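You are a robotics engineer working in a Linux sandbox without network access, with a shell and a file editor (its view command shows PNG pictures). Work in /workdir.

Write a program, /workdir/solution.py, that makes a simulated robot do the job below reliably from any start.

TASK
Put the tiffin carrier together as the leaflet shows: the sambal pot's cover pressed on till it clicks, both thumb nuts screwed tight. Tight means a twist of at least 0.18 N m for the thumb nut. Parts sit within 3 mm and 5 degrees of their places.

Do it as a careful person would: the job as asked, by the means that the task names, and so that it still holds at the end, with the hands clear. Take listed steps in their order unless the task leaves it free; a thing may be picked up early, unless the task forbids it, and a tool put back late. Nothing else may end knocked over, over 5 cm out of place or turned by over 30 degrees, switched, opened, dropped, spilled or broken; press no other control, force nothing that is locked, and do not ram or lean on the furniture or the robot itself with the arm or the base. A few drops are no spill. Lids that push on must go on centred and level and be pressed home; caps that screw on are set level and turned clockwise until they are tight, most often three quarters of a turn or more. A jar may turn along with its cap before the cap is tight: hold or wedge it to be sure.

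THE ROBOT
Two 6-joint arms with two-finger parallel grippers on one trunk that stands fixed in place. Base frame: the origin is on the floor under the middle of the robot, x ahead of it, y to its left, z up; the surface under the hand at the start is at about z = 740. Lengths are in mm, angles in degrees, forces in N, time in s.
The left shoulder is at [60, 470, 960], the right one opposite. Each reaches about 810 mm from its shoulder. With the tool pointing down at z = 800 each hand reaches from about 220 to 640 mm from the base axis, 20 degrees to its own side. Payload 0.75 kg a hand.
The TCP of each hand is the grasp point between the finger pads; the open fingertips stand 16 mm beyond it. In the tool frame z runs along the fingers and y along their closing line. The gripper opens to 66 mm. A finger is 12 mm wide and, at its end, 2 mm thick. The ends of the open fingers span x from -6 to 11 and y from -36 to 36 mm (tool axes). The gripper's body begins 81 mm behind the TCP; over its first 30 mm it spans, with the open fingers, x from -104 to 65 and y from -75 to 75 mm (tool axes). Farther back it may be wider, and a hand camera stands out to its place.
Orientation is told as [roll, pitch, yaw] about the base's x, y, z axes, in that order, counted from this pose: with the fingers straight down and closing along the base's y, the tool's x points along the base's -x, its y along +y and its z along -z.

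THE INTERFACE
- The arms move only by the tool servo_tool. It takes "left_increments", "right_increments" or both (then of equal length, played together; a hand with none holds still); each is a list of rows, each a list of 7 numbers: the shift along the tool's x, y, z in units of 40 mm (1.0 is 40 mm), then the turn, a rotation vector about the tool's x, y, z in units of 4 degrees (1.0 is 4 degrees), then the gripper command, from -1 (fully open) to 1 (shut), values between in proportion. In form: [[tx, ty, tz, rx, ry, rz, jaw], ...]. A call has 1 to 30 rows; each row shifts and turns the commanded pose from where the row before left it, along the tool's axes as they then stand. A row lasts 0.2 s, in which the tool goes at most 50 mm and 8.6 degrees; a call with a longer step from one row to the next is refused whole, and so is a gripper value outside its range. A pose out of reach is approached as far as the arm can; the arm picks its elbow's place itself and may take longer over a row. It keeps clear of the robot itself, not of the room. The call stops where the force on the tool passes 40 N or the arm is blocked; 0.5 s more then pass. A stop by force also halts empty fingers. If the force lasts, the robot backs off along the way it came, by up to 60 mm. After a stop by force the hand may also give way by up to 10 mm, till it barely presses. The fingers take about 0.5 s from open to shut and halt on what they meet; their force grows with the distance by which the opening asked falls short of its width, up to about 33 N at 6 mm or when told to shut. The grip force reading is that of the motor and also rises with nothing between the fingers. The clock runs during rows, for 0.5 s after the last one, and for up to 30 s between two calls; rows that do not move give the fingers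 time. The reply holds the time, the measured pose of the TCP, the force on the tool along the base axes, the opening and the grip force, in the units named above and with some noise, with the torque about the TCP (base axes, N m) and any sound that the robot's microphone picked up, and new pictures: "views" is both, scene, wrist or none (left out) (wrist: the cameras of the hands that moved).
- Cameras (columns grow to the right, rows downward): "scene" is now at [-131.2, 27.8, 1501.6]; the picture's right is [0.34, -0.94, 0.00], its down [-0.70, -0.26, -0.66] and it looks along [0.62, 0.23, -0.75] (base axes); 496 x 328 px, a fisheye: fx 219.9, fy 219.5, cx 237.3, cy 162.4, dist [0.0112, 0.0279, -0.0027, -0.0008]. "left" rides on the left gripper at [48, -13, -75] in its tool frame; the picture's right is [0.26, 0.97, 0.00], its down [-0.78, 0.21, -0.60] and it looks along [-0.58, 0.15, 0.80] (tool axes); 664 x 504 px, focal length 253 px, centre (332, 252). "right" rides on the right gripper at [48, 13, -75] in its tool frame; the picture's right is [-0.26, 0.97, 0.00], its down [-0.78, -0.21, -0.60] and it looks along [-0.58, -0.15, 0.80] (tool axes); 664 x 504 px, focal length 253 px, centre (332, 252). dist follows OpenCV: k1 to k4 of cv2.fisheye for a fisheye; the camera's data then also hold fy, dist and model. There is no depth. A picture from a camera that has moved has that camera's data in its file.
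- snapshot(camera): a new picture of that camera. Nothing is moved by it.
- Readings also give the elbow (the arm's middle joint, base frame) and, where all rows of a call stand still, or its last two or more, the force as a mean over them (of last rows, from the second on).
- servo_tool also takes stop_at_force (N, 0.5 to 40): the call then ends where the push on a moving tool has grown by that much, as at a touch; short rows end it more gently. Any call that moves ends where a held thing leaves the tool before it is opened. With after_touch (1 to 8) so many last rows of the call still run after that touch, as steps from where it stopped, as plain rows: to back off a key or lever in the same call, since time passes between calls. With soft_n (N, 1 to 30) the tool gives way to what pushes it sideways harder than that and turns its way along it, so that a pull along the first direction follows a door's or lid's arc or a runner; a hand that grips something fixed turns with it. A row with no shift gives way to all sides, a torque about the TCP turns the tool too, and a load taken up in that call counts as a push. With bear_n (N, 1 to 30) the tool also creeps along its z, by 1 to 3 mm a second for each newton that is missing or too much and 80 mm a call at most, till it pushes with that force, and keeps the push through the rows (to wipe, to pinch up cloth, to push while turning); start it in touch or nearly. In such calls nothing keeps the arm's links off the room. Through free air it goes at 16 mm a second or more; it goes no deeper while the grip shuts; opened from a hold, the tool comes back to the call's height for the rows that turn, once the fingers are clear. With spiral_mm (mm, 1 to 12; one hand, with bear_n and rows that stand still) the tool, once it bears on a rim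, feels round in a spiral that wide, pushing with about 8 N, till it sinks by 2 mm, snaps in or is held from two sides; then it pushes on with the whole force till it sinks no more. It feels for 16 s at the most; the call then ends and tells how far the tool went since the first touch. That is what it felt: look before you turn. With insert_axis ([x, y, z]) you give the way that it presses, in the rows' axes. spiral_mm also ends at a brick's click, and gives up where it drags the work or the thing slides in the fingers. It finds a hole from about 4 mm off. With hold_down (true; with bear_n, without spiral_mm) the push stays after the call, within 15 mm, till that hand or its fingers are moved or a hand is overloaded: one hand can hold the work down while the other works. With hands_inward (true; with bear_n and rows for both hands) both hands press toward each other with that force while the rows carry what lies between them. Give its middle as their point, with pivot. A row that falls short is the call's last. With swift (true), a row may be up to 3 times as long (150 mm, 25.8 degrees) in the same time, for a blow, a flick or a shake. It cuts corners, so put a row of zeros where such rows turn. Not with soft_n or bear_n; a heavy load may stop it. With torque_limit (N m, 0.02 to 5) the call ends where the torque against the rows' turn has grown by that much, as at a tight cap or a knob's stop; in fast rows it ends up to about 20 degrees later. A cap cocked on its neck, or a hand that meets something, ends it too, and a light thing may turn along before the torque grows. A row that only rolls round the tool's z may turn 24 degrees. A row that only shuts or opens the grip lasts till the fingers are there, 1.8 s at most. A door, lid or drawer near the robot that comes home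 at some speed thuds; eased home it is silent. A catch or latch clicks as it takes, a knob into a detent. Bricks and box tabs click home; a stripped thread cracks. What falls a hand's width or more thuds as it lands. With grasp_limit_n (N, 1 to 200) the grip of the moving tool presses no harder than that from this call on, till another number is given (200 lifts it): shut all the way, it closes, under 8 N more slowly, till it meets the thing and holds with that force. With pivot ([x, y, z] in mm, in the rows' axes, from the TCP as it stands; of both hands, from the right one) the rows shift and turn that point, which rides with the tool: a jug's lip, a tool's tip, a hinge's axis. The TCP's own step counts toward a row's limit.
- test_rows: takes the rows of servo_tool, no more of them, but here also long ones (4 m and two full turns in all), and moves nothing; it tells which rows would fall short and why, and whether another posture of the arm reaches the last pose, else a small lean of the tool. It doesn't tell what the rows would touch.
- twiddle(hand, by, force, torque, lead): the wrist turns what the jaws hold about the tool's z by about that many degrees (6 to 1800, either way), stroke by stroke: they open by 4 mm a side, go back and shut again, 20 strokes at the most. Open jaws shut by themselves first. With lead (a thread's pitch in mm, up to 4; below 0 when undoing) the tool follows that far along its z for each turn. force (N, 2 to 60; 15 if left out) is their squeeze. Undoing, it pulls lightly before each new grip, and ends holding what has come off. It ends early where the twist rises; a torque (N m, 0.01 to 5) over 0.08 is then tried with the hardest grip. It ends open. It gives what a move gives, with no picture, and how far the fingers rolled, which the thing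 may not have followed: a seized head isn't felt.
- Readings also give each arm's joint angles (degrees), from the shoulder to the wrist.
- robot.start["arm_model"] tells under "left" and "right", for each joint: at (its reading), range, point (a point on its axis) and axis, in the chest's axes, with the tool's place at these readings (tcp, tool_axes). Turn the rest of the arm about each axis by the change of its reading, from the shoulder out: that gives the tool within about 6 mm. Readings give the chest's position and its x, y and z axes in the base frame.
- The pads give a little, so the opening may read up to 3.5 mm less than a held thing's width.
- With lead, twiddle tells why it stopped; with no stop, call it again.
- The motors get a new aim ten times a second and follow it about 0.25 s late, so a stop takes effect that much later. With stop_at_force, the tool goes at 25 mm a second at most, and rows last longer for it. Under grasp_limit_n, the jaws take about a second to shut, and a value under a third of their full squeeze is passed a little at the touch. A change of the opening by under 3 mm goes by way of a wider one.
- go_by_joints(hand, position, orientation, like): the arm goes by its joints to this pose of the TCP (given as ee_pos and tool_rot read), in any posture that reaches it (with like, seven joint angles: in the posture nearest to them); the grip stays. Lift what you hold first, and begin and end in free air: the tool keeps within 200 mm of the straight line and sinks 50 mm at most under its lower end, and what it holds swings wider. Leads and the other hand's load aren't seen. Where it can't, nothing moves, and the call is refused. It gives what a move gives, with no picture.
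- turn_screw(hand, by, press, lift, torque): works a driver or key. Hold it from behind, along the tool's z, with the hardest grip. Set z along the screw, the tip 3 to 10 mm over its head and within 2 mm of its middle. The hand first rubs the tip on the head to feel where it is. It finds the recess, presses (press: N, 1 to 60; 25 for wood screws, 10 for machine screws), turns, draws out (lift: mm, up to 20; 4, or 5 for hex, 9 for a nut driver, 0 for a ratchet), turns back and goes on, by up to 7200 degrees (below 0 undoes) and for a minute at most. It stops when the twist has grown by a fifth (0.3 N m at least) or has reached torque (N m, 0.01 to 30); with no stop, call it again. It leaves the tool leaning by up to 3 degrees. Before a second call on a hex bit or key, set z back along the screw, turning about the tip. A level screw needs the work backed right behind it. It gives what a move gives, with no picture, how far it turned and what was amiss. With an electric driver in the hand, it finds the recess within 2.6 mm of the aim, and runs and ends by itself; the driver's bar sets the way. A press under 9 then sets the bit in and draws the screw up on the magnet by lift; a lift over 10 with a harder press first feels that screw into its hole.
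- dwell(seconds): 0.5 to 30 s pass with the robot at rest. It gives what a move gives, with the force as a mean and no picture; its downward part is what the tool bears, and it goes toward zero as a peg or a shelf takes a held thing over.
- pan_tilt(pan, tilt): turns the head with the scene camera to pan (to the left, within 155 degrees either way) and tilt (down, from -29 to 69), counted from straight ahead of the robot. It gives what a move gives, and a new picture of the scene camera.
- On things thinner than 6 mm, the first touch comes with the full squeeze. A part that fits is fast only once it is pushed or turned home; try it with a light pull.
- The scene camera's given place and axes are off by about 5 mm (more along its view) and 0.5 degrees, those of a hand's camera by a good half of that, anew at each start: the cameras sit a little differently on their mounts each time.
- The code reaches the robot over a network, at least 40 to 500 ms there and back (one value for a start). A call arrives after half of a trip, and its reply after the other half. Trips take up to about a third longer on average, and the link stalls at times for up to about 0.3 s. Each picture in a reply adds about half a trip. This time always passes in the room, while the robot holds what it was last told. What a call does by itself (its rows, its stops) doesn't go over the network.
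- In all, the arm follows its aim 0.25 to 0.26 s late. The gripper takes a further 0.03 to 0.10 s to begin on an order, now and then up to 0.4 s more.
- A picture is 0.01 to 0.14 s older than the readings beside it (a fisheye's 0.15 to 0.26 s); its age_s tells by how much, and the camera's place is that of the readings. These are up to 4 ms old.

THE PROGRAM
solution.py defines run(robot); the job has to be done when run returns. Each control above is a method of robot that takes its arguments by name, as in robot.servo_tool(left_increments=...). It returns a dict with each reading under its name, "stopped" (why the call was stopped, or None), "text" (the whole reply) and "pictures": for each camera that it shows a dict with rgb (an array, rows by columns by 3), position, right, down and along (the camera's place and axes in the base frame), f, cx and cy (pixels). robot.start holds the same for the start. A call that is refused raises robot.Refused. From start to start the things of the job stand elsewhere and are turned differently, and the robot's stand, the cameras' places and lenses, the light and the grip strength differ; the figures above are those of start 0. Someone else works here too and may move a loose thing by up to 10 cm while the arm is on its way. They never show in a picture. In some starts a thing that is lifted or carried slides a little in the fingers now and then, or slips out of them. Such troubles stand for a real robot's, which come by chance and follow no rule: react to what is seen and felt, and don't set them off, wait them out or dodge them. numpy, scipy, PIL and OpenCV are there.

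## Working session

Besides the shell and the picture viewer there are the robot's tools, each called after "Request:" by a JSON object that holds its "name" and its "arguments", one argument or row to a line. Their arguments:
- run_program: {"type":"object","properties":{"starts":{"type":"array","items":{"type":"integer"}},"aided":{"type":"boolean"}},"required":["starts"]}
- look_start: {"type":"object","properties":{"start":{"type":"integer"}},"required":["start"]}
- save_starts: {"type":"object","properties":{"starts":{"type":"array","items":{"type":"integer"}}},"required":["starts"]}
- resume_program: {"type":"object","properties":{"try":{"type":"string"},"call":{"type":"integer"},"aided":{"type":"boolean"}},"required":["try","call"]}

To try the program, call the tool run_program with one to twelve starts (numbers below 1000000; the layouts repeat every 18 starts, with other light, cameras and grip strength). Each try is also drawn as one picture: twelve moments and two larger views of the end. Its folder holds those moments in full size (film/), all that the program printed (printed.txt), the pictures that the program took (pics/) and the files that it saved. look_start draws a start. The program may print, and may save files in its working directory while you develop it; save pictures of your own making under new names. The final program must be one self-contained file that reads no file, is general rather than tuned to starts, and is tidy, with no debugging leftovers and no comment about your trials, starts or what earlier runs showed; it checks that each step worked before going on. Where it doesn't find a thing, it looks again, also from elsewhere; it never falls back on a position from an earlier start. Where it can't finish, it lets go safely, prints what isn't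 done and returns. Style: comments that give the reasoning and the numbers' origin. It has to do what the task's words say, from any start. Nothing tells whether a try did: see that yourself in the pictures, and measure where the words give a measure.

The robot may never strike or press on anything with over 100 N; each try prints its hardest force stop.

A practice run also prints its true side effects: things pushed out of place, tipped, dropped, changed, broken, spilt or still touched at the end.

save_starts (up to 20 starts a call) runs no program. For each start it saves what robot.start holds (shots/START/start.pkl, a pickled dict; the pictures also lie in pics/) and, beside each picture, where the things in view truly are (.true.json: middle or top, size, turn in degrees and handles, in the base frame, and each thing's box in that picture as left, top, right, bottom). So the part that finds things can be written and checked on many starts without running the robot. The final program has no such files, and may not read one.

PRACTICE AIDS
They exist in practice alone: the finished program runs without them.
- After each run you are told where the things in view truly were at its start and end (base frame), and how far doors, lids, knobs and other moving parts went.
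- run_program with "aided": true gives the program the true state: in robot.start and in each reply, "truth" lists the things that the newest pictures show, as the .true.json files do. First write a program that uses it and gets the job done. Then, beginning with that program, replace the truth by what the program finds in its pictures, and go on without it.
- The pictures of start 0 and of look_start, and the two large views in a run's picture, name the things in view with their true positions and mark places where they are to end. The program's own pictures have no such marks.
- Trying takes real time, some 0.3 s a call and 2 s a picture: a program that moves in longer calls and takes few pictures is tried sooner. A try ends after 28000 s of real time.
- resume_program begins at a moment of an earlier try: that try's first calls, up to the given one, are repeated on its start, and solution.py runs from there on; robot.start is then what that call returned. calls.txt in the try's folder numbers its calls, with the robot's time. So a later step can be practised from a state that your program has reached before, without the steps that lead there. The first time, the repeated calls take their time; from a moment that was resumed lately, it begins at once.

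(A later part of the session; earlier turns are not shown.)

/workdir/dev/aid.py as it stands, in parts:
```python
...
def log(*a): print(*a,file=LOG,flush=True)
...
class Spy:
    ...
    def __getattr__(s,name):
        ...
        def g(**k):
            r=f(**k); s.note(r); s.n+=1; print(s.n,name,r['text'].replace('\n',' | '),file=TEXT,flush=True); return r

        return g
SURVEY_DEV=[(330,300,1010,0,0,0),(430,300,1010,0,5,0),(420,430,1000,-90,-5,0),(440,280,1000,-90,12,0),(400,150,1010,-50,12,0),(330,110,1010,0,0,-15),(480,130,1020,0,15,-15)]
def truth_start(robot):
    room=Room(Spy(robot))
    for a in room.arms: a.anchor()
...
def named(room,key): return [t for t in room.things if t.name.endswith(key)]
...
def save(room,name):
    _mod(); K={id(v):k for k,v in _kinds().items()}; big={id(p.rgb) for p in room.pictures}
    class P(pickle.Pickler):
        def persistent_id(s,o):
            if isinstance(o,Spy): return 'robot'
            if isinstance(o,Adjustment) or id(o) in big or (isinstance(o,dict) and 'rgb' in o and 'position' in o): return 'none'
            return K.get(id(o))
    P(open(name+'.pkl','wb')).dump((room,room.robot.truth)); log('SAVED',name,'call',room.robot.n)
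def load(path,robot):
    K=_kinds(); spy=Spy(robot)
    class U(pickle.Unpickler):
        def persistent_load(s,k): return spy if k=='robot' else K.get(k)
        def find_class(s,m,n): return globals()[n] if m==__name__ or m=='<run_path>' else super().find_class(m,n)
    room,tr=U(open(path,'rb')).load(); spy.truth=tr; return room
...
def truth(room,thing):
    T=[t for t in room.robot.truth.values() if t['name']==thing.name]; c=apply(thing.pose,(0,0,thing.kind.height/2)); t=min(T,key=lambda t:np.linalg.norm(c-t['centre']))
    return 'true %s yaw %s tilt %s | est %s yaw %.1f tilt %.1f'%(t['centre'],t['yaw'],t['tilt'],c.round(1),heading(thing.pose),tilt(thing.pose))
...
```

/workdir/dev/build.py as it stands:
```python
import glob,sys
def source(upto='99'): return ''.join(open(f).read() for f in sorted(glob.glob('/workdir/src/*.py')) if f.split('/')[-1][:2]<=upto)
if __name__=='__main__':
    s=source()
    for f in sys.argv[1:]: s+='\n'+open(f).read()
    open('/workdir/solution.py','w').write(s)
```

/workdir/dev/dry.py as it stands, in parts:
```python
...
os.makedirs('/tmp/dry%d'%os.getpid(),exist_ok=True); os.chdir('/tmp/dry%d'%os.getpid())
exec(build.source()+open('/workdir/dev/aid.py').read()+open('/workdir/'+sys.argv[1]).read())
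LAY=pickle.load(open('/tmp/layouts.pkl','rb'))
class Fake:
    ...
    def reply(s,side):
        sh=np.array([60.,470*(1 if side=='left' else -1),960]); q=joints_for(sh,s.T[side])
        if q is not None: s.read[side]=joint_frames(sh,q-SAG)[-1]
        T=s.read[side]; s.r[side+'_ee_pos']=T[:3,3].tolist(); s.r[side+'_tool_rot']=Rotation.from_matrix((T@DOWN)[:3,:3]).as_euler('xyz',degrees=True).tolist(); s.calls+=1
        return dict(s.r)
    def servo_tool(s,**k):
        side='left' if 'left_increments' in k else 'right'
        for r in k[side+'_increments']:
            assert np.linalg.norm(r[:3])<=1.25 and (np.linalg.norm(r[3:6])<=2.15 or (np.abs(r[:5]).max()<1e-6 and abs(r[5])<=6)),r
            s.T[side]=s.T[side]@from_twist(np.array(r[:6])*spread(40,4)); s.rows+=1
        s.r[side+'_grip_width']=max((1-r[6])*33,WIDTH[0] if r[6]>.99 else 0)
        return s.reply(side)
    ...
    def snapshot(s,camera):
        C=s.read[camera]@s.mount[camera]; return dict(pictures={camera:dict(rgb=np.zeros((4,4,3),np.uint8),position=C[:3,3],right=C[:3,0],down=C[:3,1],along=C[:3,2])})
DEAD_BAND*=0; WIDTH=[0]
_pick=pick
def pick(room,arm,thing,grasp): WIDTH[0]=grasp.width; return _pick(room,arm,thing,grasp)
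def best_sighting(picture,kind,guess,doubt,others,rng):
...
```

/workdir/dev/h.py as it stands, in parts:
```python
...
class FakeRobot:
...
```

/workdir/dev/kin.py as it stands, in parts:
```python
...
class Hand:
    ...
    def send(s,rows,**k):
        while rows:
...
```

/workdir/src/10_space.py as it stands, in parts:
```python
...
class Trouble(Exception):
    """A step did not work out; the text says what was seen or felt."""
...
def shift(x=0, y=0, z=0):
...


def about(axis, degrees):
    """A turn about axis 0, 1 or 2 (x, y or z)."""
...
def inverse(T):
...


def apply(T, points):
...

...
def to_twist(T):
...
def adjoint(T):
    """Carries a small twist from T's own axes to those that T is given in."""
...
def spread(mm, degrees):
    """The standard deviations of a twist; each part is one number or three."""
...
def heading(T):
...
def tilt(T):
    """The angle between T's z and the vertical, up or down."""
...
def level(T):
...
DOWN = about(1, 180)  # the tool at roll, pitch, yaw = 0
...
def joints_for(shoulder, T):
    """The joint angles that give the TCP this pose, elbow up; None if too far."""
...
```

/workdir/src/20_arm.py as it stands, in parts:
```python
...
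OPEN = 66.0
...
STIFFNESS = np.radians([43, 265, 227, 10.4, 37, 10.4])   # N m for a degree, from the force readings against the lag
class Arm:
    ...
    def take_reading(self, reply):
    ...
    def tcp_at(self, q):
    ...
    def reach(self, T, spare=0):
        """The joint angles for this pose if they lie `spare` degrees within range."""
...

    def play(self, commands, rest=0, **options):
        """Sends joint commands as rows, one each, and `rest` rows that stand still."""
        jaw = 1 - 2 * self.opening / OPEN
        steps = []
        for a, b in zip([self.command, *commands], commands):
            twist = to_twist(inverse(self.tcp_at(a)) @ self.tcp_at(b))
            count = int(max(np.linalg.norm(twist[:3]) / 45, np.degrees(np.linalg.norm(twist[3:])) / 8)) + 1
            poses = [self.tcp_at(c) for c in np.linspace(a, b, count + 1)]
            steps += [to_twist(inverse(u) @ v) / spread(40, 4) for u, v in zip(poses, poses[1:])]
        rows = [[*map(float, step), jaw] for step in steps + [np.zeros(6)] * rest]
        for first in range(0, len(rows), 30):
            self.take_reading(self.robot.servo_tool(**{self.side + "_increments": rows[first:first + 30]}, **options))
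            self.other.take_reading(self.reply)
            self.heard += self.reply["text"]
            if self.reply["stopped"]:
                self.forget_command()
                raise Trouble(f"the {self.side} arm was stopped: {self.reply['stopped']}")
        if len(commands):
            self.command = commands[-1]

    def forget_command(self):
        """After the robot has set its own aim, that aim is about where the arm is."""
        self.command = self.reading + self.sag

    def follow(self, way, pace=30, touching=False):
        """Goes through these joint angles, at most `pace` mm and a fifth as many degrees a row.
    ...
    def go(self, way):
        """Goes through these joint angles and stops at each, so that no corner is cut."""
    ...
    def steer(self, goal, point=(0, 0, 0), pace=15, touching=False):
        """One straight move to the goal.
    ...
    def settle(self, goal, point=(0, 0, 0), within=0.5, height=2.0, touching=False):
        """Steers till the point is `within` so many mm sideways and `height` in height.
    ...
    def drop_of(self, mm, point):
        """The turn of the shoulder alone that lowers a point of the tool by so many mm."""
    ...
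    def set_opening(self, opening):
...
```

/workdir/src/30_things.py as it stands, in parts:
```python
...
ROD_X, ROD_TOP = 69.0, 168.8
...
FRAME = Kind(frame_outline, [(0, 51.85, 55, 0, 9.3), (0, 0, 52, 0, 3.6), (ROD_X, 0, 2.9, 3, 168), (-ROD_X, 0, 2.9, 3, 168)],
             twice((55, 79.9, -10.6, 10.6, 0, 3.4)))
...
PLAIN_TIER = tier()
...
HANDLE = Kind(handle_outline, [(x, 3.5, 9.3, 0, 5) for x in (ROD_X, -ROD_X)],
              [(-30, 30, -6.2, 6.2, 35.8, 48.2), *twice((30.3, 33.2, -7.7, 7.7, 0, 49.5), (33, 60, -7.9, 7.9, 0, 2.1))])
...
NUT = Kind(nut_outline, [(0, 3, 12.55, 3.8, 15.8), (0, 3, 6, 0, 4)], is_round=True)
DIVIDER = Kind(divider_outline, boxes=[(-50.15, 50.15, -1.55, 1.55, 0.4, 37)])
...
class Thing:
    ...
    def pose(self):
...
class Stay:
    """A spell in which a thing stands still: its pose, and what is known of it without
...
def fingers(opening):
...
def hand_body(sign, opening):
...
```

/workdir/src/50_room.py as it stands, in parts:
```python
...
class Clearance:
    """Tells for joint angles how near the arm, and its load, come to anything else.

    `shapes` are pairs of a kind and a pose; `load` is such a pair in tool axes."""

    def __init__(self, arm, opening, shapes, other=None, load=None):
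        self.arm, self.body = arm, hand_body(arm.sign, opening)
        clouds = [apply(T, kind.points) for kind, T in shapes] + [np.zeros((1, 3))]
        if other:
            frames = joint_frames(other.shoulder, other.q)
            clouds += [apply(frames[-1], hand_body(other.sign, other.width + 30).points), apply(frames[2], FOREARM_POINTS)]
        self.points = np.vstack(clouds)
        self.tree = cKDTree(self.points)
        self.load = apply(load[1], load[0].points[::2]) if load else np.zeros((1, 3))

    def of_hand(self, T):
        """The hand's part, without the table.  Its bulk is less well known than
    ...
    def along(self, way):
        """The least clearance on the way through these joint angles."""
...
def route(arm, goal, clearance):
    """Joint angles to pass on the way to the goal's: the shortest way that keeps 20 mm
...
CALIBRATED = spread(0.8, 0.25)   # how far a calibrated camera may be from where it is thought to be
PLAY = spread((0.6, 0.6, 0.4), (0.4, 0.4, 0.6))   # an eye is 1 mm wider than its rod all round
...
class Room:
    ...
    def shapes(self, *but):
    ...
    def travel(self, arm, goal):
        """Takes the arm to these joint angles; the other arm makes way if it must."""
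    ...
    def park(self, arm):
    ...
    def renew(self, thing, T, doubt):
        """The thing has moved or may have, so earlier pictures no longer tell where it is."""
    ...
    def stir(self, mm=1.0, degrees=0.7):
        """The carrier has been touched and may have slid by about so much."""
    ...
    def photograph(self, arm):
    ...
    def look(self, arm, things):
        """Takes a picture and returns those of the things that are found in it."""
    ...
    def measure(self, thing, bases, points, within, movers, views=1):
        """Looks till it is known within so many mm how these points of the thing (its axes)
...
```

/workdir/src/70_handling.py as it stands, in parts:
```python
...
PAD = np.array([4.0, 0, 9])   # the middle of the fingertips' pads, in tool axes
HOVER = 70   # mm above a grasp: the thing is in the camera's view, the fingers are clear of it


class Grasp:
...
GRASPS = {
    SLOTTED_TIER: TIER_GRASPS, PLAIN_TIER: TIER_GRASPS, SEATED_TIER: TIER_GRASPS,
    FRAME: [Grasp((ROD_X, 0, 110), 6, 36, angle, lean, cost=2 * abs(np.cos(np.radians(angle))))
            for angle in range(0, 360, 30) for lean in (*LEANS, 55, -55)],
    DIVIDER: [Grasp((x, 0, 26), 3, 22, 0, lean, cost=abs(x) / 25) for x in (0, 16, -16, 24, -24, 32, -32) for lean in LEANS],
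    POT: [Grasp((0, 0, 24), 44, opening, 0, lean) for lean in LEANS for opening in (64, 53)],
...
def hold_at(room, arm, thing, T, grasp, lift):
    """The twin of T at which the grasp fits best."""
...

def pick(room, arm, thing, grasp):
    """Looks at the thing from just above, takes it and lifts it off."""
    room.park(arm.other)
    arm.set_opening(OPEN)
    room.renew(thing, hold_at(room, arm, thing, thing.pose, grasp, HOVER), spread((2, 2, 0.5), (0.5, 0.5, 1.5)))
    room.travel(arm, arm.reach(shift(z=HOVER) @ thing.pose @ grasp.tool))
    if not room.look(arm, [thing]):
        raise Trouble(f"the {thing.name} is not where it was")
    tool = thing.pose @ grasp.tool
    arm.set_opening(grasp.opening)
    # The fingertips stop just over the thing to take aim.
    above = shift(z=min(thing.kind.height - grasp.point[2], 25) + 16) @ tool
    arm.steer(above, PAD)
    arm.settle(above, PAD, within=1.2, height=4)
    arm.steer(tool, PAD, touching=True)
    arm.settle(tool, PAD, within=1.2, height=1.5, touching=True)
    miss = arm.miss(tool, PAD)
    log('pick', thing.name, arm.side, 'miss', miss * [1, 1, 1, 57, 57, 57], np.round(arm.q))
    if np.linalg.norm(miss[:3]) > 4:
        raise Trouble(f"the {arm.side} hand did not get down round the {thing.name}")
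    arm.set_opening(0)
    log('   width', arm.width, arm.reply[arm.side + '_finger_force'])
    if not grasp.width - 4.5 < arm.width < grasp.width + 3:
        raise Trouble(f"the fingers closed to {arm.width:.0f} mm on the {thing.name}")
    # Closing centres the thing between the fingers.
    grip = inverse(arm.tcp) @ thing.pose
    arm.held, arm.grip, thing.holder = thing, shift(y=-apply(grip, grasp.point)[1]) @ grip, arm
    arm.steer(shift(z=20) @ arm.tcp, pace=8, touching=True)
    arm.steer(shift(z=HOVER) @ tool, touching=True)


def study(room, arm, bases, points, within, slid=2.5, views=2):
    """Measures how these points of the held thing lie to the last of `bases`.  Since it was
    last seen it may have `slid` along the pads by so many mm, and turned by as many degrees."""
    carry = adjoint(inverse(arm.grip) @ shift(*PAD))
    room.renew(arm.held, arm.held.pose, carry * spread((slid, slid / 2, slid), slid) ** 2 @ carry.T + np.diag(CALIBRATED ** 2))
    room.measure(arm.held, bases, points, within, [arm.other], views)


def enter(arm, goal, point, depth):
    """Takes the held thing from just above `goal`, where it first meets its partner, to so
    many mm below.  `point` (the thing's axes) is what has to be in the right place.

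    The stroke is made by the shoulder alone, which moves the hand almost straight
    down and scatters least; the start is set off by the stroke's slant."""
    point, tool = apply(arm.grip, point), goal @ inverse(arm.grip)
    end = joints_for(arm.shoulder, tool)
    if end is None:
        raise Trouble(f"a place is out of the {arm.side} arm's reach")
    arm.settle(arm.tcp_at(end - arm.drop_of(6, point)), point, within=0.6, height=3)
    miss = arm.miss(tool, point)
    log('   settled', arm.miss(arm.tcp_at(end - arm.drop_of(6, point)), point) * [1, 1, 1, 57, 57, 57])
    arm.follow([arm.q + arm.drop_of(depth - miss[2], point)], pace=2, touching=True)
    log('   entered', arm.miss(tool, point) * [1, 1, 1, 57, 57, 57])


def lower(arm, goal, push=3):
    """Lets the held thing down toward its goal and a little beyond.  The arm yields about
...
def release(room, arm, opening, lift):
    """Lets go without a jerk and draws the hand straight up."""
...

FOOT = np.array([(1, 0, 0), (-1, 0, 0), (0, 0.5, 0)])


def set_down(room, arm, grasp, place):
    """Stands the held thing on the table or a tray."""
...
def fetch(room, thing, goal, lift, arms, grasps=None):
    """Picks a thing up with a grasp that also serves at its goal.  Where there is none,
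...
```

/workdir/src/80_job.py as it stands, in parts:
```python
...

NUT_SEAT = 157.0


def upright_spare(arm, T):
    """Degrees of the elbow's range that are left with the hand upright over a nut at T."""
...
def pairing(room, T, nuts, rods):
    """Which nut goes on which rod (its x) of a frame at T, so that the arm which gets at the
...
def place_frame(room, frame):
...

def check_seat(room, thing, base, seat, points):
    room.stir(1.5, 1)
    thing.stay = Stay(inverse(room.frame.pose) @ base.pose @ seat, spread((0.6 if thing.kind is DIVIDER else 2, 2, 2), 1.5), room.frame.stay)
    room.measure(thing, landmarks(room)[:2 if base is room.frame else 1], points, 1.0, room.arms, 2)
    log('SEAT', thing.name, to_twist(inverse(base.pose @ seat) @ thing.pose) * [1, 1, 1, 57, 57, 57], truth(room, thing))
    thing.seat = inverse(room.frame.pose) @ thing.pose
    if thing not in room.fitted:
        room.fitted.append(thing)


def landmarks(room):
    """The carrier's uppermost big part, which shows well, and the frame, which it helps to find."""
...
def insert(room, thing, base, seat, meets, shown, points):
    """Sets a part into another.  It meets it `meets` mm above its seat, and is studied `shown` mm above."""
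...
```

View /workdir/runs/012_start4/film.png

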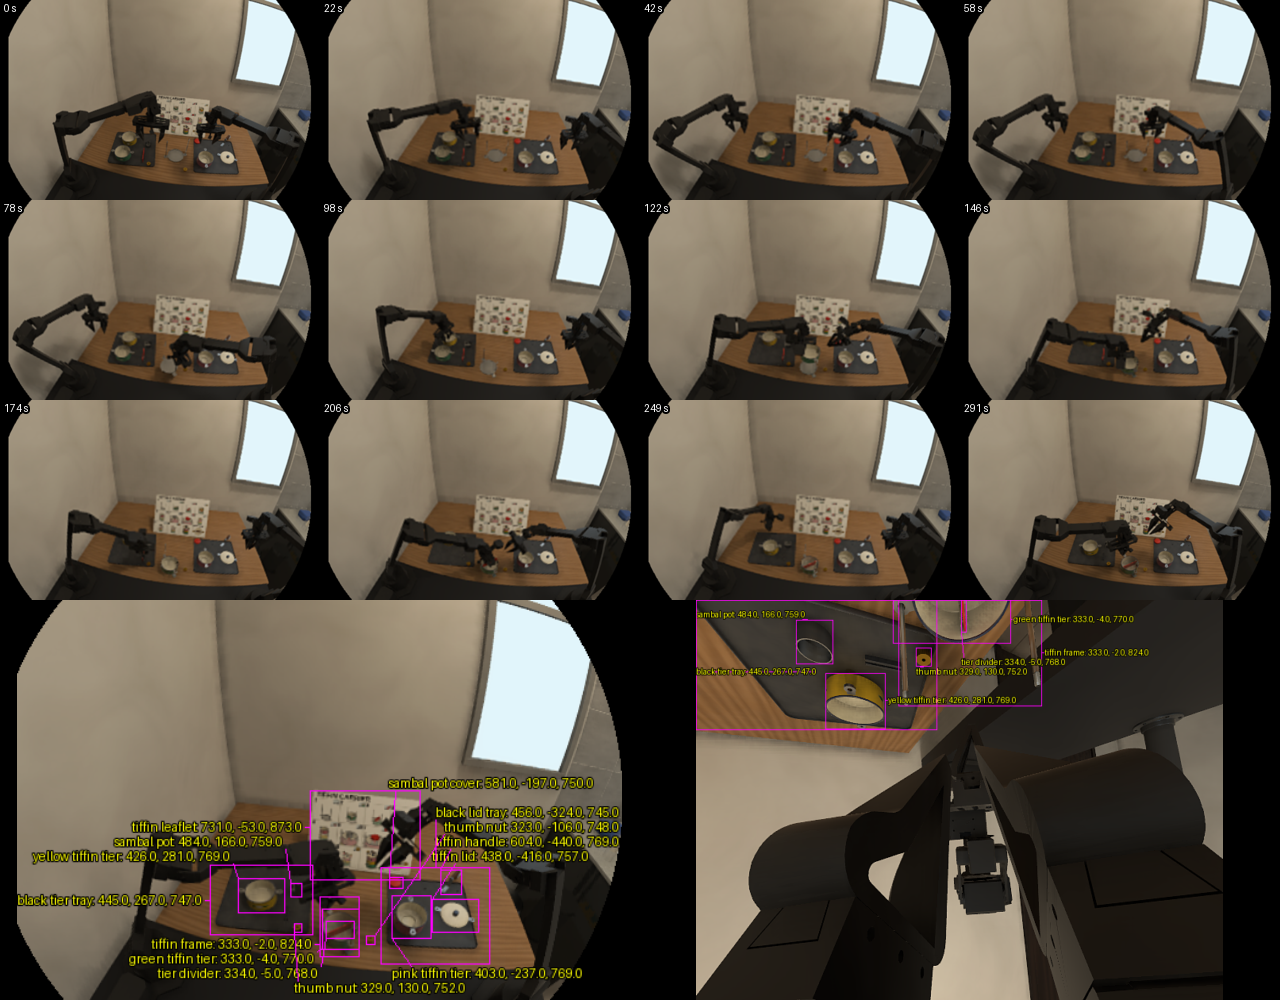

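```bash
cd /workdir; cp -r src /tmp/src_v2; python3 - <<'EOF'
import re
p='src/20_arm.py'; s=open(p).read()
old=s[s.index('    def play(self'):s.index('    def forget_command')]
new='''    def send(self, rows):
        """Plays rows, each a twist and the fingers' opening."""
        rows = [[*map(float, twist / spread(40, 4)), 1 - 2 * opening / OPEN] for twist, opening in rows]
        for first in range(0, len(rows), 30):
            self.take_reading(self.robot.servo_tool(**{self.side + "_increments": rows[first:first + 30]}))
            self.other.take_reading(self.reply)
            self.heard += self.reply["text"]
            if self.reply["stopped"]:
                self.forget_command()
                raise Trouble(f"the {self.side} arm was stopped: {self.reply['stopped']}")

    def play(self, commands, rest=0):
        """Sends joint commands as rows of a length that is allowed, and `rest` rows that stand still."""
        steps = []
        for a, b in zip([self.command, *commands], commands):
            twist = to_twist(inverse(self.tcp_at(a)) @ self.tcp_at(b))
            count = int(max(np.linalg.norm(twist[:3]) / 45, np.degrees(np.linalg.norm(twist[3:])) / 8)) + 1
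            poses = [self.tcp_at(c) for c in np.linspace(a, b, count + 1)]
            steps += [to_twist(inverse(u) @ v) for u, v in zip(poses, poses[1:])]
        self.send([(step, self.opening) for step in steps + [np.zeros(6)] * rest])
        if len(commands):
            self.command = commands[-1]

    def wind(self, *moves):
        """Each move sets the fingers' opening and then rolls the hand clockwise by so many
        degrees.  The arm follows a row late, so the fingers wait for a row that stands still."""
        rows = []
        for self.opening, degrees in moves:
            count = int(abs(degrees) / 23) + 1
            rows += [(spread(0, (0, 0, turn)), self.opening) for turn in [0, *[degrees / count] * count, 0]]
            self.command = self.command + [0, 0, 0, 0, 0, degrees]
        self.send(rows)

    @property
    def wound(self):
        """The N m by which the last joint is wound up, its own friction included."""
        return STIFFNESS[5] * (self.command[5] - self.reading[5])

'''
s=s.replace(old,new); open(p,'w').write(s)

p='src/70_handling.py'; s=open(p).read()
old=s[s.index('def pick('):s.index('def enter(')]
new='''def pick(room, arm, thing, grasp):
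    """Looks at the thing from above, takes it, lifts it off and sees that it has come along."""
    room.park(arm.other)
    arm.set_opening(OPEN)
    room.renew(thing, hold_at(room, arm, thing, thing.pose, grasp, HOVER), spread((2, 2, 0.5), (0.5, 0.5, 1.5)))
    room.travel(arm, arm.reach(shift(z=HOVER) @ thing.pose @ grasp.tool))
    room.measure(thing, [], FOOT * thing.kind.radius, 3, [arm.other])
    tool = thing.pose @ grasp.tool
    arm.set_opening(grasp.opening)
    # The fingertips stop just over the thing to take aim, and to see that it is still there.
    above = shift(z=min(thing.kind.height - grasp.point[2], 25) + 16) @ tool
    arm.steer(above, PAD)
    arm.settle(above, PAD, within=1.2, height=4)
    if not room.look(arm, [thing]):
        room.measure(thing, [], FOOT * thing.kind.radius, 3, [arm.other])
    tool = thing.pose @ grasp.tool
    arm.steer(tool, PAD, touching=True)
    arm.settle(tool, PAD, within=1.2, height=1.5, touching=True)
    miss = arm.miss(tool, PAD)
    log('pick', thing.name, arm.side, 'miss', miss * [1, 1, 1, 57, 57, 57], np.round(arm.q))
    if np.linalg.norm(miss[:3]) > 4:
        raise Trouble(f"the {arm.side} hand did not get down round the {thing.name}")
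    arm.set_opening(0)
    log('   width', arm.width, arm.reply[arm.side + '_finger_force'])
    if not grasp.width - 4.5 < arm.width < grasp.width + 3:
        raise Trouble(f"the fingers closed to {arm.width:.0f} mm on the {thing.name}")
    # Closing centres the thing between the fingers.
    grip = inverse(arm.tcp) @ thing.pose
    arm.held, arm.grip, thing.holder = thing, shift(y=-apply(grip, grasp.point)[1]) @ grip, arm
    arm.steer(shift(z=20) @ arm.tcp, pace=8, touching=True)
    arm.steer(shift(z=HOVER) @ tool, touching=True)
    study(room, arm, [], FOOT * thing.kind.radius, 4, views=1)


def study(room, arm, bases, points, within, slid=2.5, views=2):
    """Measures how these points of the held thing lie to the last of `bases`.  Since it was
    last seen it may have `slid` along the pads by so many mm, and turned by as many degrees;
    a round thing has no weight to one side that would turn it much."""
    carry = adjoint(inverse(arm.grip) @ shift(*PAD))
    slide = spread((slid, slid / 2, slid), slid / 3 if arm.held.kind.is_round else slid)
    room.renew(arm.held, arm.held.pose, carry * slide ** 2 @ carry.T + np.diag(CALIBRATED ** 2))
    room.measure(arm.held, bases, points, within, [arm.other], views)


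'''
s=s.replace(old,new)
s=s.replace('''FOOT = np.array([(1, 0, 0), (-1, 0, 0), (0, 0.5, 0)])


''','')
s=s.replace('''HOVER = 70   # mm above a grasp: the thing is in the camera's view, the fingers are clear of it
''','''HOVER = 70   # mm above a grasp: the thing is in the camera's view, the fingers are clear of it
FOOT = np.array([(1, 0, 0), (-1, 0, 0), (0, 0.5, 0)])   # times a thing's radius: points that tell how it stands
''')
open(p,'w').write(s)

p='src/80_job.py'; s=open(p).read()
s=s.replace('NUT_SEAT = 157.0\n','NUT_SEAT = 158.5\n')
s=s[:s.index('def check_seat')]+'''def landmarks(room, base):
    """The carrier's uppermost big part, which shows well, and then `base`, which it helps to find."""
    big = [thing for thing in room.fitted if thing.kind.radius > 70 and thing.kind is not HANDLE]
    return list(dict.fromkeys([*big[-1:], base]))


class Joint:
    """How a thing goes into the carrier.  `seat` is its place in the axes of `base`.  On the way
    down, its `points` first meet the base `meets` mm above the seat, where they have `play` mm
    of room all round.  From `shown` mm above the seat both sides of the joint can be seen."""

    def __init__(self, thing, base, seat, points, meets, shown, play):
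        self.thing, self.base, self.seat, self.points = thing, base, seat, np.array(points, float)
        self.meets, self.shown, self.play = meets, shown, play

    def goal(self, up=0):
        return shift(z=up) @ level(self.base.pose @ self.seat)

    def offsets(self):
        """Where each point is, from its place at the seat."""
        return apply(inverse(self.goal()) @ self.thing.pose, self.points) - self.points


def on_rods(thing, frame, seat, eye_height):
    meets = ROD_TOP - eye_height - seat
    return Joint(thing, frame, shift(z=seat), [(ROD_X, 0, eye_height), (-ROD_X, 0, eye_height)], meets, meets + 20, 1.0)


def mate(room, arm, joint):
    """Starts the held thing into its joint.  The arm scatters by about as much as there is play,
    so a try may end on the edge: then the thing is lifted, measured anew and tried again."""
    bases, depth = landmarks(room, joint.base), min(joint.meets, 7)
    carry(room, arm, joint.goal(joint.shown + 15))
    for attempt in range(12):
        arm.steer(joint.goal(joint.shown) @ inverse(arm.grip), touching=attempt > 0)
        room.stir()
        study(room, arm, bases, joint.points, 0.25 + joint.play / 8, 1 if attempt else 2.5)
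        enter(arm, joint.goal(joint.meets), joint.points.mean(0), depth)
        log('   ARM', joint.offsets().ravel() - [0, 0, joint.meets] * len(joint.points))
        if joint.offsets()[:, 2].max() < joint.meets - 2:
            # The arm has sunk, but the thing may have stayed behind and slid in the fingers.
            room.stir()
            study(room, arm, bases[:1], joint.points, 0.8, 1, 1)
            off = joint.offsets()
            log('   SEEN', off.ravel() - [0, 0, joint.meets] * len(joint.points))
            if off[:, 2].max() < joint.meets - 2.5 and np.hypot(*off[:, :2].T).max() < 3.5:
                return
        arm.steer(shift(z=12) @ arm.tcp, touching=True)
    raise Trouble(f"the {joint.thing.name} does not go into its place")


def check_seat(room, joint):
    thing = joint.thing
    room.stir(1.5, 1)
    thing.stay = Stay(inverse(room.frame.pose) @ joint.goal(), spread((0.6 if thing.kind is DIVIDER else 2, 2, 2), 1.5), room.frame.stay)
    points = joint.points + (0, 0, 37 * (thing.kind is DIVIDER))
    room.measure(thing, landmarks(room, joint.base)[:2 if joint.base is room.frame else 1], points, 1.0, room.arms, 2)
    log('SEAT', thing.name, to_twist(inverse(joint.goal()) @ thing.pose) * [1, 1, 1, 57, 57, 57], truth(room, thing))
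    thing.seat = inverse(room.frame.pose) @ thing.pose
    if thing not in room.fitted:
        room.fitted.append(thing)


def fit(room, joint):
    arm, grasp, goal = fetch(room, joint.thing, joint.goal(), joint.shown + 20, room.arms)
    joint.seat = joint.seat @ about(2, heading(inverse(joint.goal()) @ goal))
    mate(room, arm, joint)
    lower(arm, joint.goal())
    log('   in hand at', joint.offsets().ravel())
    release(room, arm, grasp.letting, joint.shown + 25)
    check_seat(room, joint)


TIP = np.array([4.0, 0, 16])   # the end of the fingers, in tool axes


def touch_down(room, arm, places, leans, opening, clearance):
    """Stands the fingertips on one of these places, in the way that has most room.
    Returns the point of the tool that is in touch."""
    tips = np.array([(x, y, 16) for x in (-2, 10) for y in (-opening / 2 - 2.5, opening / 2 + 2.5)])
    choices = []
    for place, lean, toward, spin in itertools.product(places, leans, range(0, 360, 30), range(0, 360, 30)):
        T = shift(*place) @ about(2, toward) @ about(1, lean) @ about(2, spin) @ DOWN @ shift(*-TIP)
        T[2, 3] += place[2] - apply(T, tips)[:, 2].min()
        q = (lean or not toward) and arm.reach(T, 5) is not None and arm.reach(shift(z=45) @ T, 5)
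        if np.shape(q):
            choices.append((min(clearance.of_hand(shift(z=up) @ T) for up in (0, 45)) - lean / 10 - np.abs(q - arm.q).sum() / 100, len(choices), T, q))
    arm.set_opening(opening)
    for mark, _, T, q in sorted(choices, reverse=True)[:12]:
        way = mark > 0 and clearance(q) > 5 and route(arm, q, room.clearance(arm))
        if way:
            log('touch_down', arm.side, 'mark %.1f tilt %.0f' % (mark, tilt(T)), T[:3, 3], np.round(q))
            arm.go(way)
            arm.settle(shift(z=7) @ T, TIP, within=1.2, height=3)
            arm.follow([arm.q + arm.drop_of(2 - arm.miss(T, TIP)[2], TIP)], pace=3, touching=True)
            return T
    raise Trouble(f"the {arm.side} hand has no room to press on the carrier")


def lift_off(arm):
    arm.push(0, TIP)
    arm.steer(shift(z=45) @ arm.tcp, touching=True)


def press_cover(room, cover):
    arm = min(room.arms, key=lambda arm: np.linalg.norm(arm.miss(cover.pose)[:3]))
    room.park(arm.other)
    T = touch_down(room, arm, [apply(cover.pose, (0, 0, 11))], (0, 10), 20, Clearance(arm, 20, room.shapes(cover), arm.other))
    for push in (8, 14, 20, 26, 32):
        arm.push(push, TIP)
        log('press', push, arm.miss(T, TIP), arm.reply[arm.side + '_wrist_force'], 'click' in arm.heard)
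    lift_off(arm)


SWING = 40


def steady(room, arm, lid):
    """Presses on the lid beside the handle, clear of where the other hand swings."""
    other = arm.other
    swings = [other.tcp @ about(2, angle) for angle in (-SWING, -SWING / 2, SWING / 2, SWING)]
    clearance = Clearance(arm, 0, room.shapes(lid), other, more=[apply(T, hand_body(other.sign, 40).points) for T in swings])
    places = apply(lid.pose, [(x, y, 9.1) for x in (-22, 22) for y in (-36, 36)])
    touch_down(room, arm, sorted(places, key=lambda place: np.linalg.norm(place - arm.shoulder))[:2], (30, 45, 55), 0, clearance)
    arm.push(8, TIP)


def screw(room, nut, lid, x):
    frame = room.frame
    joint = Joint(nut, frame, shift(x, 0, ROD_TOP - 4.4), [(0, 0, 0)], 4.4, 24, 0.4)
    arms = [arm for arm in room.arms if upright_spare(arm, joint.goal()) > 2]
    arm, grasp, _ = fetch(room, nut, joint.goal(), 30, arms, GRASPS[NUT][:2])
    # The fingers swing to both sides of the line across the handle.
    joint.seat = joint.seat @ min((about(2, angle) for angle in (0, 180)),
                                  key=lambda turn: abs(joints_for(arm.shoulder, joint.goal() @ turn @ grasp.tool)[5]))
    mate(room, arm, joint)
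    lower(arm, joint.goal())
    log('   NUT at', joint.offsets().ravel(), np.round(arm.q), truth(room, nut))
    release(room, arm, 33, 0)
    room.stir()
    nut.stay = Stay(joint.seat, PLAY, frame.stay)
    room.measure(nut, [lid], joint.points, 0.8, [arm.other])
    tool = shift(*nut.pose[:2, 3], joint.goal()[2, 3] + 1) @ about(2, heading(joint.goal())) @ DOWN @ shift(z=-16)
    arm.settle(tool, TIP * [0, 0, 1], within=0.6, height=2, touching=True)
    log('   centred', arm.miss(tool, TIP * [0, 0, 1]) * [1, 1, 1, 57, 57, 57], truth(room, nut))
    save(room, 'nut%d' % (x < 0))
    steady(room, arm.other, lid)
    arm.wind((33, SWING))
    for stroke in range(40):
        arm.wind((33, -2 * SWING), (23, 2 * SWING))
        log('   stroke', stroke, 'wound %.3f' % arm.wound, arm.width, arm.reply[arm.side + '_finger_force'], arm.reply[arm.side + '_ft_torque'], arm.miss(tool)[:3], arm.other.reply[arm.other.side + '_wrist_force'])
        if stroke % 5 == 0:
            room.photograph(arm)
            log(truth(room, nut))
        if arm.wound > 0.16:
            break
    arm.wind((33, -2 * SWING), (0, 0))
    for step in range(40):
        arm.wind((0, 1.5))
        log('   step', step, 'q %.2f wound %.3f' % (arm.reading[5], arm.wound), arm.reply[arm.side + '_ft_torque'], arm.reply[arm.side + '_finger_force'])
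        if arm.wound > 0.45:
            break
    arm.wind((0, arm.reading[5] - arm.command[5]), (33, 0))
    arm.wind((33, 0))
    lift_off(arm.other)
    room.park(arm.other)
    arm.steer(shift(z=50) @ arm.tcp, touching=True)
    joint.seat = shift(x, 0, NUT_SEAT)
    check_seat(room, joint)
'''
open(p,'w').write(s)

p='src/50_room.py'; s=open(p).read()
s=s.replace("def __init__(self, arm, opening, shapes, other=None, load=None):","def __init__(self, arm, opening, shapes, other=None, load=None, more=()):")
s=s.replace("+ [np.zeros((1, 3))]\n        if other:","+ [np.zeros((1, 3)), *more]\n        if other:")
s=s.replace('''`shapes` are pairs of a kind and a pose; `load` is such a pair in tool axes."""''','''`shapes` are pairs of a kind and a pose; `load` is such a pair in tool axes;
    `more` are further clouds of points to keep off."""''')
open(p,'w').write(s)
EOF
cat > dev/probe5.py <<'EOF'
import traceback
def run(robot):
  try:
    room=truth_start(robot)
    N=lambda k:named(room,k)[0]; O=[(0,0,0)]
    frame=N('frame'); place_frame(room,frame)
    fit(room,on_rods(N('green tiffin tier'),frame,4,43.5))
    fit(room,Joint(N('divider'),N('green tiffin tier'),shift(z=4.3)@about(2,90),[(50,0,0),(-50,0,0)],31,55,.6))
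    fit(room,on_rods(N('yellow tiffin tier'),frame,50,43.5))
    fit(room,on_rods(N('pink tiffin tier'),frame,96,43.5))
    fit(room,Joint(N('pot'),N('pink tiffin tier'),shift(z=5.5),O,6.6,40,.6)); save(room,'pot')
    fit(room,Joint(N('cover'),N('pot'),shift(z=23.5),O,6.5,25,.3)); save(room,'cover')
    press_cover(room,N('cover'))
    check_seat(room,Joint(N('cover'),N('pot'),shift(z=23.5),O,6.5,25,.3))
    fit(room,on_rods(N('lid'),frame,141.5,7))
    fit(room,on_rods(N('handle'),frame,153.5,0)); save(room,'handle')
    for nut,x in pairing(room,frame.pose,named(room,'nut'),(69,-69))[1]: screw(room,nut,N('lid'),x)
    for a in room.arms: room.park(a)
  except Exception: log(traceback.format_exc())
  log('cpu',time.process_time())
EOF
python3 - <<'EOF'
p='/workdir/dev/aid.py'; s=open(p).read()
s=s.replace("print(s.n,name,r['text'].replace('\\n',' | '),file=TEXT,flush=True); return r","print(s.n,name,r['text'].replace('\\n',' | '),file=TEXT,flush=True)\n            odd=[l for l in r['text'].split('\\n') if l and not l.startswith(('left_','right_','chest','head','t:','left joints','right joints'))]\n            if odd and name!='snapshot': log('TEXT',s.n,odd)\n            return r")
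open(p,'w').write(s)
EOF
grep snapshot runs/014_start2/text.txt | head -2 | cut -c1-400
(timeout 550 python3 dev/dry.py dev/probe5.py 0 & timeout 550 python3 dev/dry.py dev/probe5.py 4; wait); grep -v "look\|view\|stroke\|step" /tmp/dry_0.txt | tail -40 | cut -c1-200
```

```text
372 snapshot taken
374 snapshot taken
4 3s 7 calls ['site [330.   0. 740.] 35.0 []'] ['File "<string>", line 1726, in run', "KeyError: 'text'"]
0 4s 6 calls ['site [330.   0. 740.] 35.0 []'] ['File "<string>", line 1726, in run', "KeyError: 'text'"]
site [330.   0. 740.] 35.0 []
fetch tiffin frame right [ 69.   0. 110.] 1.2246467991473532e-16
Traceback (most recent call last):
  File "<string>", line 1726, in run
  File "<string>", line 1459, in place_frame
  File "<string>", line 1404, in fetch
  File "/workdir/dev/dry.py", line 33, in pick
    def pick(room,arm,thing,grasp): WIDTH[0]=grasp.width; return _pick(room,arm,thing,grasp)
                                                                 ~~~~~^^^^^^^^^^^^^^^^^^^^^^
  File "<string>", line 1261, in pick
  File "<string>", line 1161, in measure
  File "<string>", line 1080, in photograph
  File "<string>", line 1653, in g
KeyError: 'text'

cpu 4.414756682
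```

```bash
cd /workdir; sed -i "s/return dict(pictures={camera/return dict(text='',pictures={camera/" dev/dry.py
(timeout 550 python3 dev/dry.py dev/probe5.py 0 & timeout 550 python3 dev/dry.py dev/probe5.py 4; wait); grep -v "look\|view\|stroke\|step\|measured\|settled\|entered\|lower" /tmp/dry_0.txt | tail -40 | cut -c1-200
```

```text
4 103s 304 calls ['site [330.   0. 740.] 35.0 []', 'aside thumb nut [ 390. -240.  744.] right'] ['File "<string>", line 1737, in run', 'Trouble: the left hand has no room to press on the carrier']
0 126s 512 calls ['site [330.   0. 740.] 35.0 []'] []
   width 17.6 0.1
   ARM [-0.63 -0.33 -7.76 -0.63 -0.33 -6.18]
   SEEN [-0.63 -0.33 -7.76 -0.63 -0.33 -6.18]
   in hand at [-0.   -0.   -3.9  -0.   -0.   -3.76]
SEAT tiffin handle [0. 0. 0. 0. 0. 0.] 
fetch thumb nut right [ 0.  0. 11.] 0.0
pick thumb nut right miss [-0.   -0.   -0.5   0.13 -0.15 -0.  ] [43. 24. 32.  0. 34. 82.]
   width 25 0.1
   ARM [-0.51 -0.28 -4.39]
   SEEN [-0.51 -0.28 -4.39]
   NUT at [-0.51 -0.28  0.01] [ 64.  27. -14.  -0.  77.  29.] 
   centred [ 0.   -0.    0.94  0.14  0.1  -0.  ] 
touch_down left mark 0.1 tilt 45 [332.52  55.03 904.02] [ -40.   24.   -0.  -49.   66. -110.]








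SEAT thumb nut [-0.  0.  0.  0.  0.  0.] 
fetch thumb nut left [ 0.  0. 11.] 0.0
pick thumb nut left miss [-0.    0.   -0.55 -0.13 -0.12  0.  ] [-48.  30.  19.  -0.  41. -49.]
   width 25 0.0
   ARM [-0.02  0.43 -4.39]
   SEEN [-0.02  0.43 -4.39]
   NUT at [-0.02  0.43  0.01] [-53.  41. -38.  -0.  87. -88.] 
   centred [-0.   -0.   -0.    0.06 -0.08 -0.  ] 
touch_down right mark 0.7 tilt 30 [328.4  -45.44 909.41] [ 57.  13.   9.   2.  38. -34.]








SEAT thumb nut [0. 0. 0. 0. 0. 0.] 
cpu 126.18304718
```

```bash
cd /workdir; sed -i "s/clearance.of_hand(shift(z=up) @ T) for up in (0, 45))/clearance.of_hand(shift(z=up) @ T) for up in (12, 45))/" src/80_job.py
(timeout 550 python3 dev/dry.py dev/probe5.py 1,2 & timeout 550 python3 dev/dry.py dev/probe5.py 4,3; wait); grep "touch_down" /tmp/dry_[1-4].txt | cut -c1-200
```

```text
1 130s 525 calls ["site [350.   0. 740.] -45.0 ['sambal pot']", 'aside sambal pot [450. 240. 744.] left'] []
4 132s 524 calls ['site [330.   0. 740.] 35.0 []', 'aside thumb nut [ 390. -240.  744.] right'] []
2 108s 309 calls ["site [330. -10. 740.] -25.000000000000004 ['pink tiffin tier']", 'aside pink tiffin tier [ 490. -220.  744.] right', 'aside thumb nut [ 450. -200.  744.] right'] ['File "<string>", line 1737, in run', 'Trouble: the left hand has no room to press on the carrier']
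3 134s 582 calls ["site [330.   0. 740.] 35.0 ['sambal pot cover', 'thumb nut']", 'aside sambal pot cover [ 490. -340.  744.] right', 'aside thumb nut [450. 220. 744.] left', 'aside sambal pot [350. 200. 744.] left', 'aside thumb nut [ 490. -280.  744.] right'] []
/tmp/dry_1.txt:touch_down right mark 16.1 tilt 0 [353.46  -2.   892.  ] [ 58.  44. -45.  -0.  91.  88.]
/tmp/dry_1.txt:touch_down right mark 6.8 tilt 55 [347.8  -54.35 901.42] [37. 28. -1. 60. 70. 70.]
/tmp/dry_1.txt:touch_down left mark 4.7 tilt 55 [357.9   52.13 907.9 ] [-40.  16.  17. -73.  41. 132.]
/tmp/dry_2.txt:touch_down right mark 16.4 tilt 0 [333.46 -12.   892.  ] [ 59.  39. -35.  -0.  86.  89.]
/tmp/dry_2.txt:  File "<string>", line 1560, in touch_down
/tmp/dry_3.txt:touch_down right mark 16.4 tilt 0 [333.46   2.   892.  ] [ 60.  42. -41.  -0.  89.  30.]
/tmp/dry_3.txt:touch_down left mark 7.8 tilt 55 [335.07  55.45 901.42] [-37.  26.   2. -61.  69. -70.]
/tmp/dry_3.txt:touch_down right mark 10.4 tilt 55 [336.63 -55.21 901.83] [ 42.  14.  22.  77.  39. -15.]
/tmp/dry_4.txt:touch_down right mark 16.2 tilt 0 [326.54   2.   892.  ] [ 61.  41. -39.   0.  88. -89.]
/tmp/dry_4.txt:touch_down left mark 8.5 tilt 55 [335.07  55.45 901.42] [-37.  26.   2. -61.  69. -70.]
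/tmp/dry_4.txt:touch_down right mark 10.0 tilt 55 [336.63 -55.21 901.83] [ 42.  14.  22.  77.  39. -15.]
```

```bash
cd /workdir; cat > /tmp/t1.py <<'EOF'
import sys; sys.path.insert(0,'/workdir/dev')
from h import *
room=Room(FakeRobot(pickle.load(open('/workdir/shots/0/start.pkl','rb'))))
rng=np.random.default_rng(0)
for sx,sy,yaw in [(330,-10,-25),(330,0,35),(350,0,-45),(330,0,15)]:
  F=shift(sx,sy,740)@about(2,yaw)
  shapes=[(FRAME,F),(HANDLE,F@shift(z=153.5)),(PLAIN_TIER,F@shift(z=96)),(NUT,F@shift(69,0,160)),(NUT,F@shift(-69,0,160))]
  for x in (69,-69):
    for A in room.arms:
      for tw in (0,180):
        tool=F@shift(x,0,165.4)@about(2,tw)@DOWN@shift(z=-16); q=A.reach(tool,2)
        if q is None or abs(q[5])>125: continue
        A.reading=q; B=A.other
        cl=Clearance(B,0,shapes,A,more=[apply(tool@about(2,a),hand_body(A.sign,33).points) for a in(-40,-20,20,40)])
        out=[]
        for name,pl in (('lid',[(-np.sign(x)*a,B.sign*b,150.6) for a,b in((22,36),(0,44),(36,28))]),('rod',[(-x,0,172)])):
          best=(-99,)
          for k in range(1500):
            lean,toward,spin=rng.uniform((20,0,0),(62,360,360)); p=pl[k%len(pl)]
            T=shift(*apply(F,p))@about(2,toward)@about(1,lean)@about(2,spin-toward)@DOWN@shift(-4,0,-20)
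            q2=B.reach(T,5)
            if q2 is None: continue
            m=cl.of_hand(shift(z=12+10*(name=='rod'))@T)
            if m>best[0]: best=(round(m),round(lean),round(toward),round(spin),p[:2])
          out.append((name,best))
        print(yaw,x,A.side,tw,'q6 %.0f'%q[5],out)
EOF
python3 /tmp/t1.py | sed 's/np.int64//g'
```

```text
-25 69 right 0 q6 77 [('lid', (15, 54, 87, 176, ((-22), 36))), ('rod', (17, 21, 112, 22, (-69, 0)))]
-25 69 right 180 q6 -103 [('lid', (11, 60, 94, 13, ((-22), 36))), ('rod', (16, 40, 102, 183, (-69, 0)))]
-25 -69 left 0 q6 -40 [('lid', (15, 60, 304, 26, ((22), -36))), ('rod', (16, 42, 309, 43, (69, 0)))]
-25 -69 right 0 q6 92 [('lid', (11, 53, 33, 57, ((22), 36))), ('rod', (11, 62, 55, 22, (69, 0)))]
-25 -69 right 180 q6 -88 [('lid', (15, 61, 38, 307, ((22), 36))), ('rod', (15, 42, 54, 358, (69, 0)))]
35 69 left 0 q6 -88 [('lid', (16, 51, 267, 357, ((-22), -36))), ('rod', (17, 24, 189, 289, (-69, 0)))]
35 69 left 180 q6 92 [('lid', (14, 55, 264, 166, ((-36), -28))), ('rod', (16, 31, 222, 222, (-69, 0)))]
35 -69 left 0 q6 -102 [('lid', (11, 61, 335, 338, ((0), -44))), ('rod', (12, 61, 314, 332, (69, 0)))]
35 -69 left 180 q6 78 [('lid', (15, 52, 337, 55, ((0), -44))), ('rod', (14, 51, 312, 26, (69, 0)))]
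35 -69 right 0 q6 29 [('lid', (13, 62, 52, 155, ((22), 36))), ('rod', (16, 40, 33, 301, (69, 0)))]
-45 69 right 0 q6 96 [('lid', (15, 51, 103, 354, ((0), 44))), ('rod', (17, 28, 171, 262, (-69, 0)))]
-45 69 right 180 q6 -84 [('lid', (12, 62, 76, 184, ((-36), 28))), ('rod', (16, 39, 141, 236, (-69, 0)))]
-45 -69 left 0 q6 -15 [('lid', (14, 60, 293, 194, ((22), -36))), ('rod', (16, 37, 318, 45, (69, 0)))]
-45 -69 right 0 q6 110 [('lid', (10, 61, 34, 173, ((0), 44))), ('rod', (-6, 61, 50, 120, (69, 0)))]
-45 -69 right 180 q6 -70 [('lid', (12, 61, 48, 316, ((22), 36))), ('rod', (7, 34, 59, 352, (69, 0)))]
15 69 left 0 q6 -68 [('lid', (14, 44, 215, 172, ((0), -44))), ('rod', (17, 20, 155, 77, (-69, 0)))]
15 69 left 180 q6 112 [('lid', (12, 51, 221, 153, ((-36), -28))), ('rod', (15, 33, 212, 201, (-69, 0)))]
15 -69 left 0 q6 -82 [('lid', (13, 62, 311, 53, ((36), -28))), ('rod', (14, 54, 310, 50, (69, 0)))]
15 -69 left 180 q6 98 [('lid', (15, 47, 331, 49, ((22), -36))), ('rod', (16, 24, 309, 242, (69, 0)))]
15 -69 right 0 q6 51 [('lid', (15, 59, 51, 139, ((22), 36))), ('rod', (15, 44, 52, 323, (69, 0)))]
```

```bash
cd /workdir; sed -i 's/,(PLAIN_TIER,F@shift(z=96))//; s/of_hand(shift(z=12+10\*(name==.rod.))@T)/of_hand(shift(z=40*(name=="rod"))@T)/' /tmp/t1.py; python3 /tmp/t1.py | sed 's/np.int64//g' | cut -c1-90
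```

```text
-25 69 right 0 q6 77 [('lid', (29, 62, 91, 284, ((0), 44))), ('rod', (30, 36, 137, 134, (-
-25 69 right 180 q6 -103 [('lid', (23, 60, 73, 127, ((-22), 36))), ('rod', (28, 36, 143, 3
-25 -69 left 0 q6 -40 [('lid', (21, 61, 281, 274, ((22), -36))), ('rod', (29, 53, 309, 306
-25 -69 right 0 q6 92 [('lid', (20, 53, 33, 57, ((22), 36))), ('rod', (13, 62, 55, 22, (69
-25 -69 right 180 q6 -88 [('lid', (31, 61, 27, 238, ((0), 44))), ('rod', (27, 56, 50, 328,
35 69 left 0 q6 -88 [('lid', (31, 62, 269, 343, ((0), -44))), ('rod', (30, 34, 209, 209, (
35 69 left 180 q6 92 [('lid', (20, 62, 302, 252, ((-22), -36))), ('rod', (28, 44, 227, 316
35 -69 left 0 q6 -102 [('lid', (21, 61, 335, 338, ((0), -44))), ('rod', (11, 61, 314, 332,
35 -69 left 180 q6 78 [('lid', (23, 61, 324, 75, ((22), -36))), ('rod', (22, 59, 306, 348,
35 -69 right 0 q6 29 [('lid', (18, 57, 63, 313, ((22), 36))), ('rod', (29, 59, 34, 305, (6
-45 69 right 0 q6 96 [('lid', (32, 61, 94, 17, ((0), 44))), ('rod', (30, 32, 131, 125, (-6
-45 69 right 180 q6 -84 [('lid', (21, 55, 85, 141, ((-22), 36))), ('rod', (28, 42, 157, 34
-45 -69 left 0 q6 -15 [('lid', (20, 61, 271, 18, ((22), -36))), ('rod', (30, 61, 290, 290,
-45 -69 right 0 q6 110 [('lid', (16, 61, 34, 173, ((0), 44))), ('rod', (-6, 61, 50, 120, (
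-45 -69 right 180 q6 -70 [('lid', (22, 60, 32, 226, ((0), 44))), ('rod', (12, 60, 51, 291,
15 69 left 0 q6 -68 [('lid', (20, 49, 259, 12, ((-22), -36))), ('rod', (30, 21, 222, 196, 
15 69 left 180 q6 112 [('lid', (18, 61, 279, 313, ((-22), -36))), ('rod', (26, 45, 230, 56
15 -69 left 0 q6 -82 [('lid', (21, 62, 299, 300, ((22), -36))), ('rod', (15, 56, 313, 93, 
15 -69 left 180 q6 98 [('lid', (31, 61, 317, 297, ((0), -44))), ('rod', (29, 49, 316, 325,
15 -69 right 0 q6 51 [('lid', (22, 60, 45, 131, ((22), 36))), ('rod', (29, 58, 38, 34, (69
```

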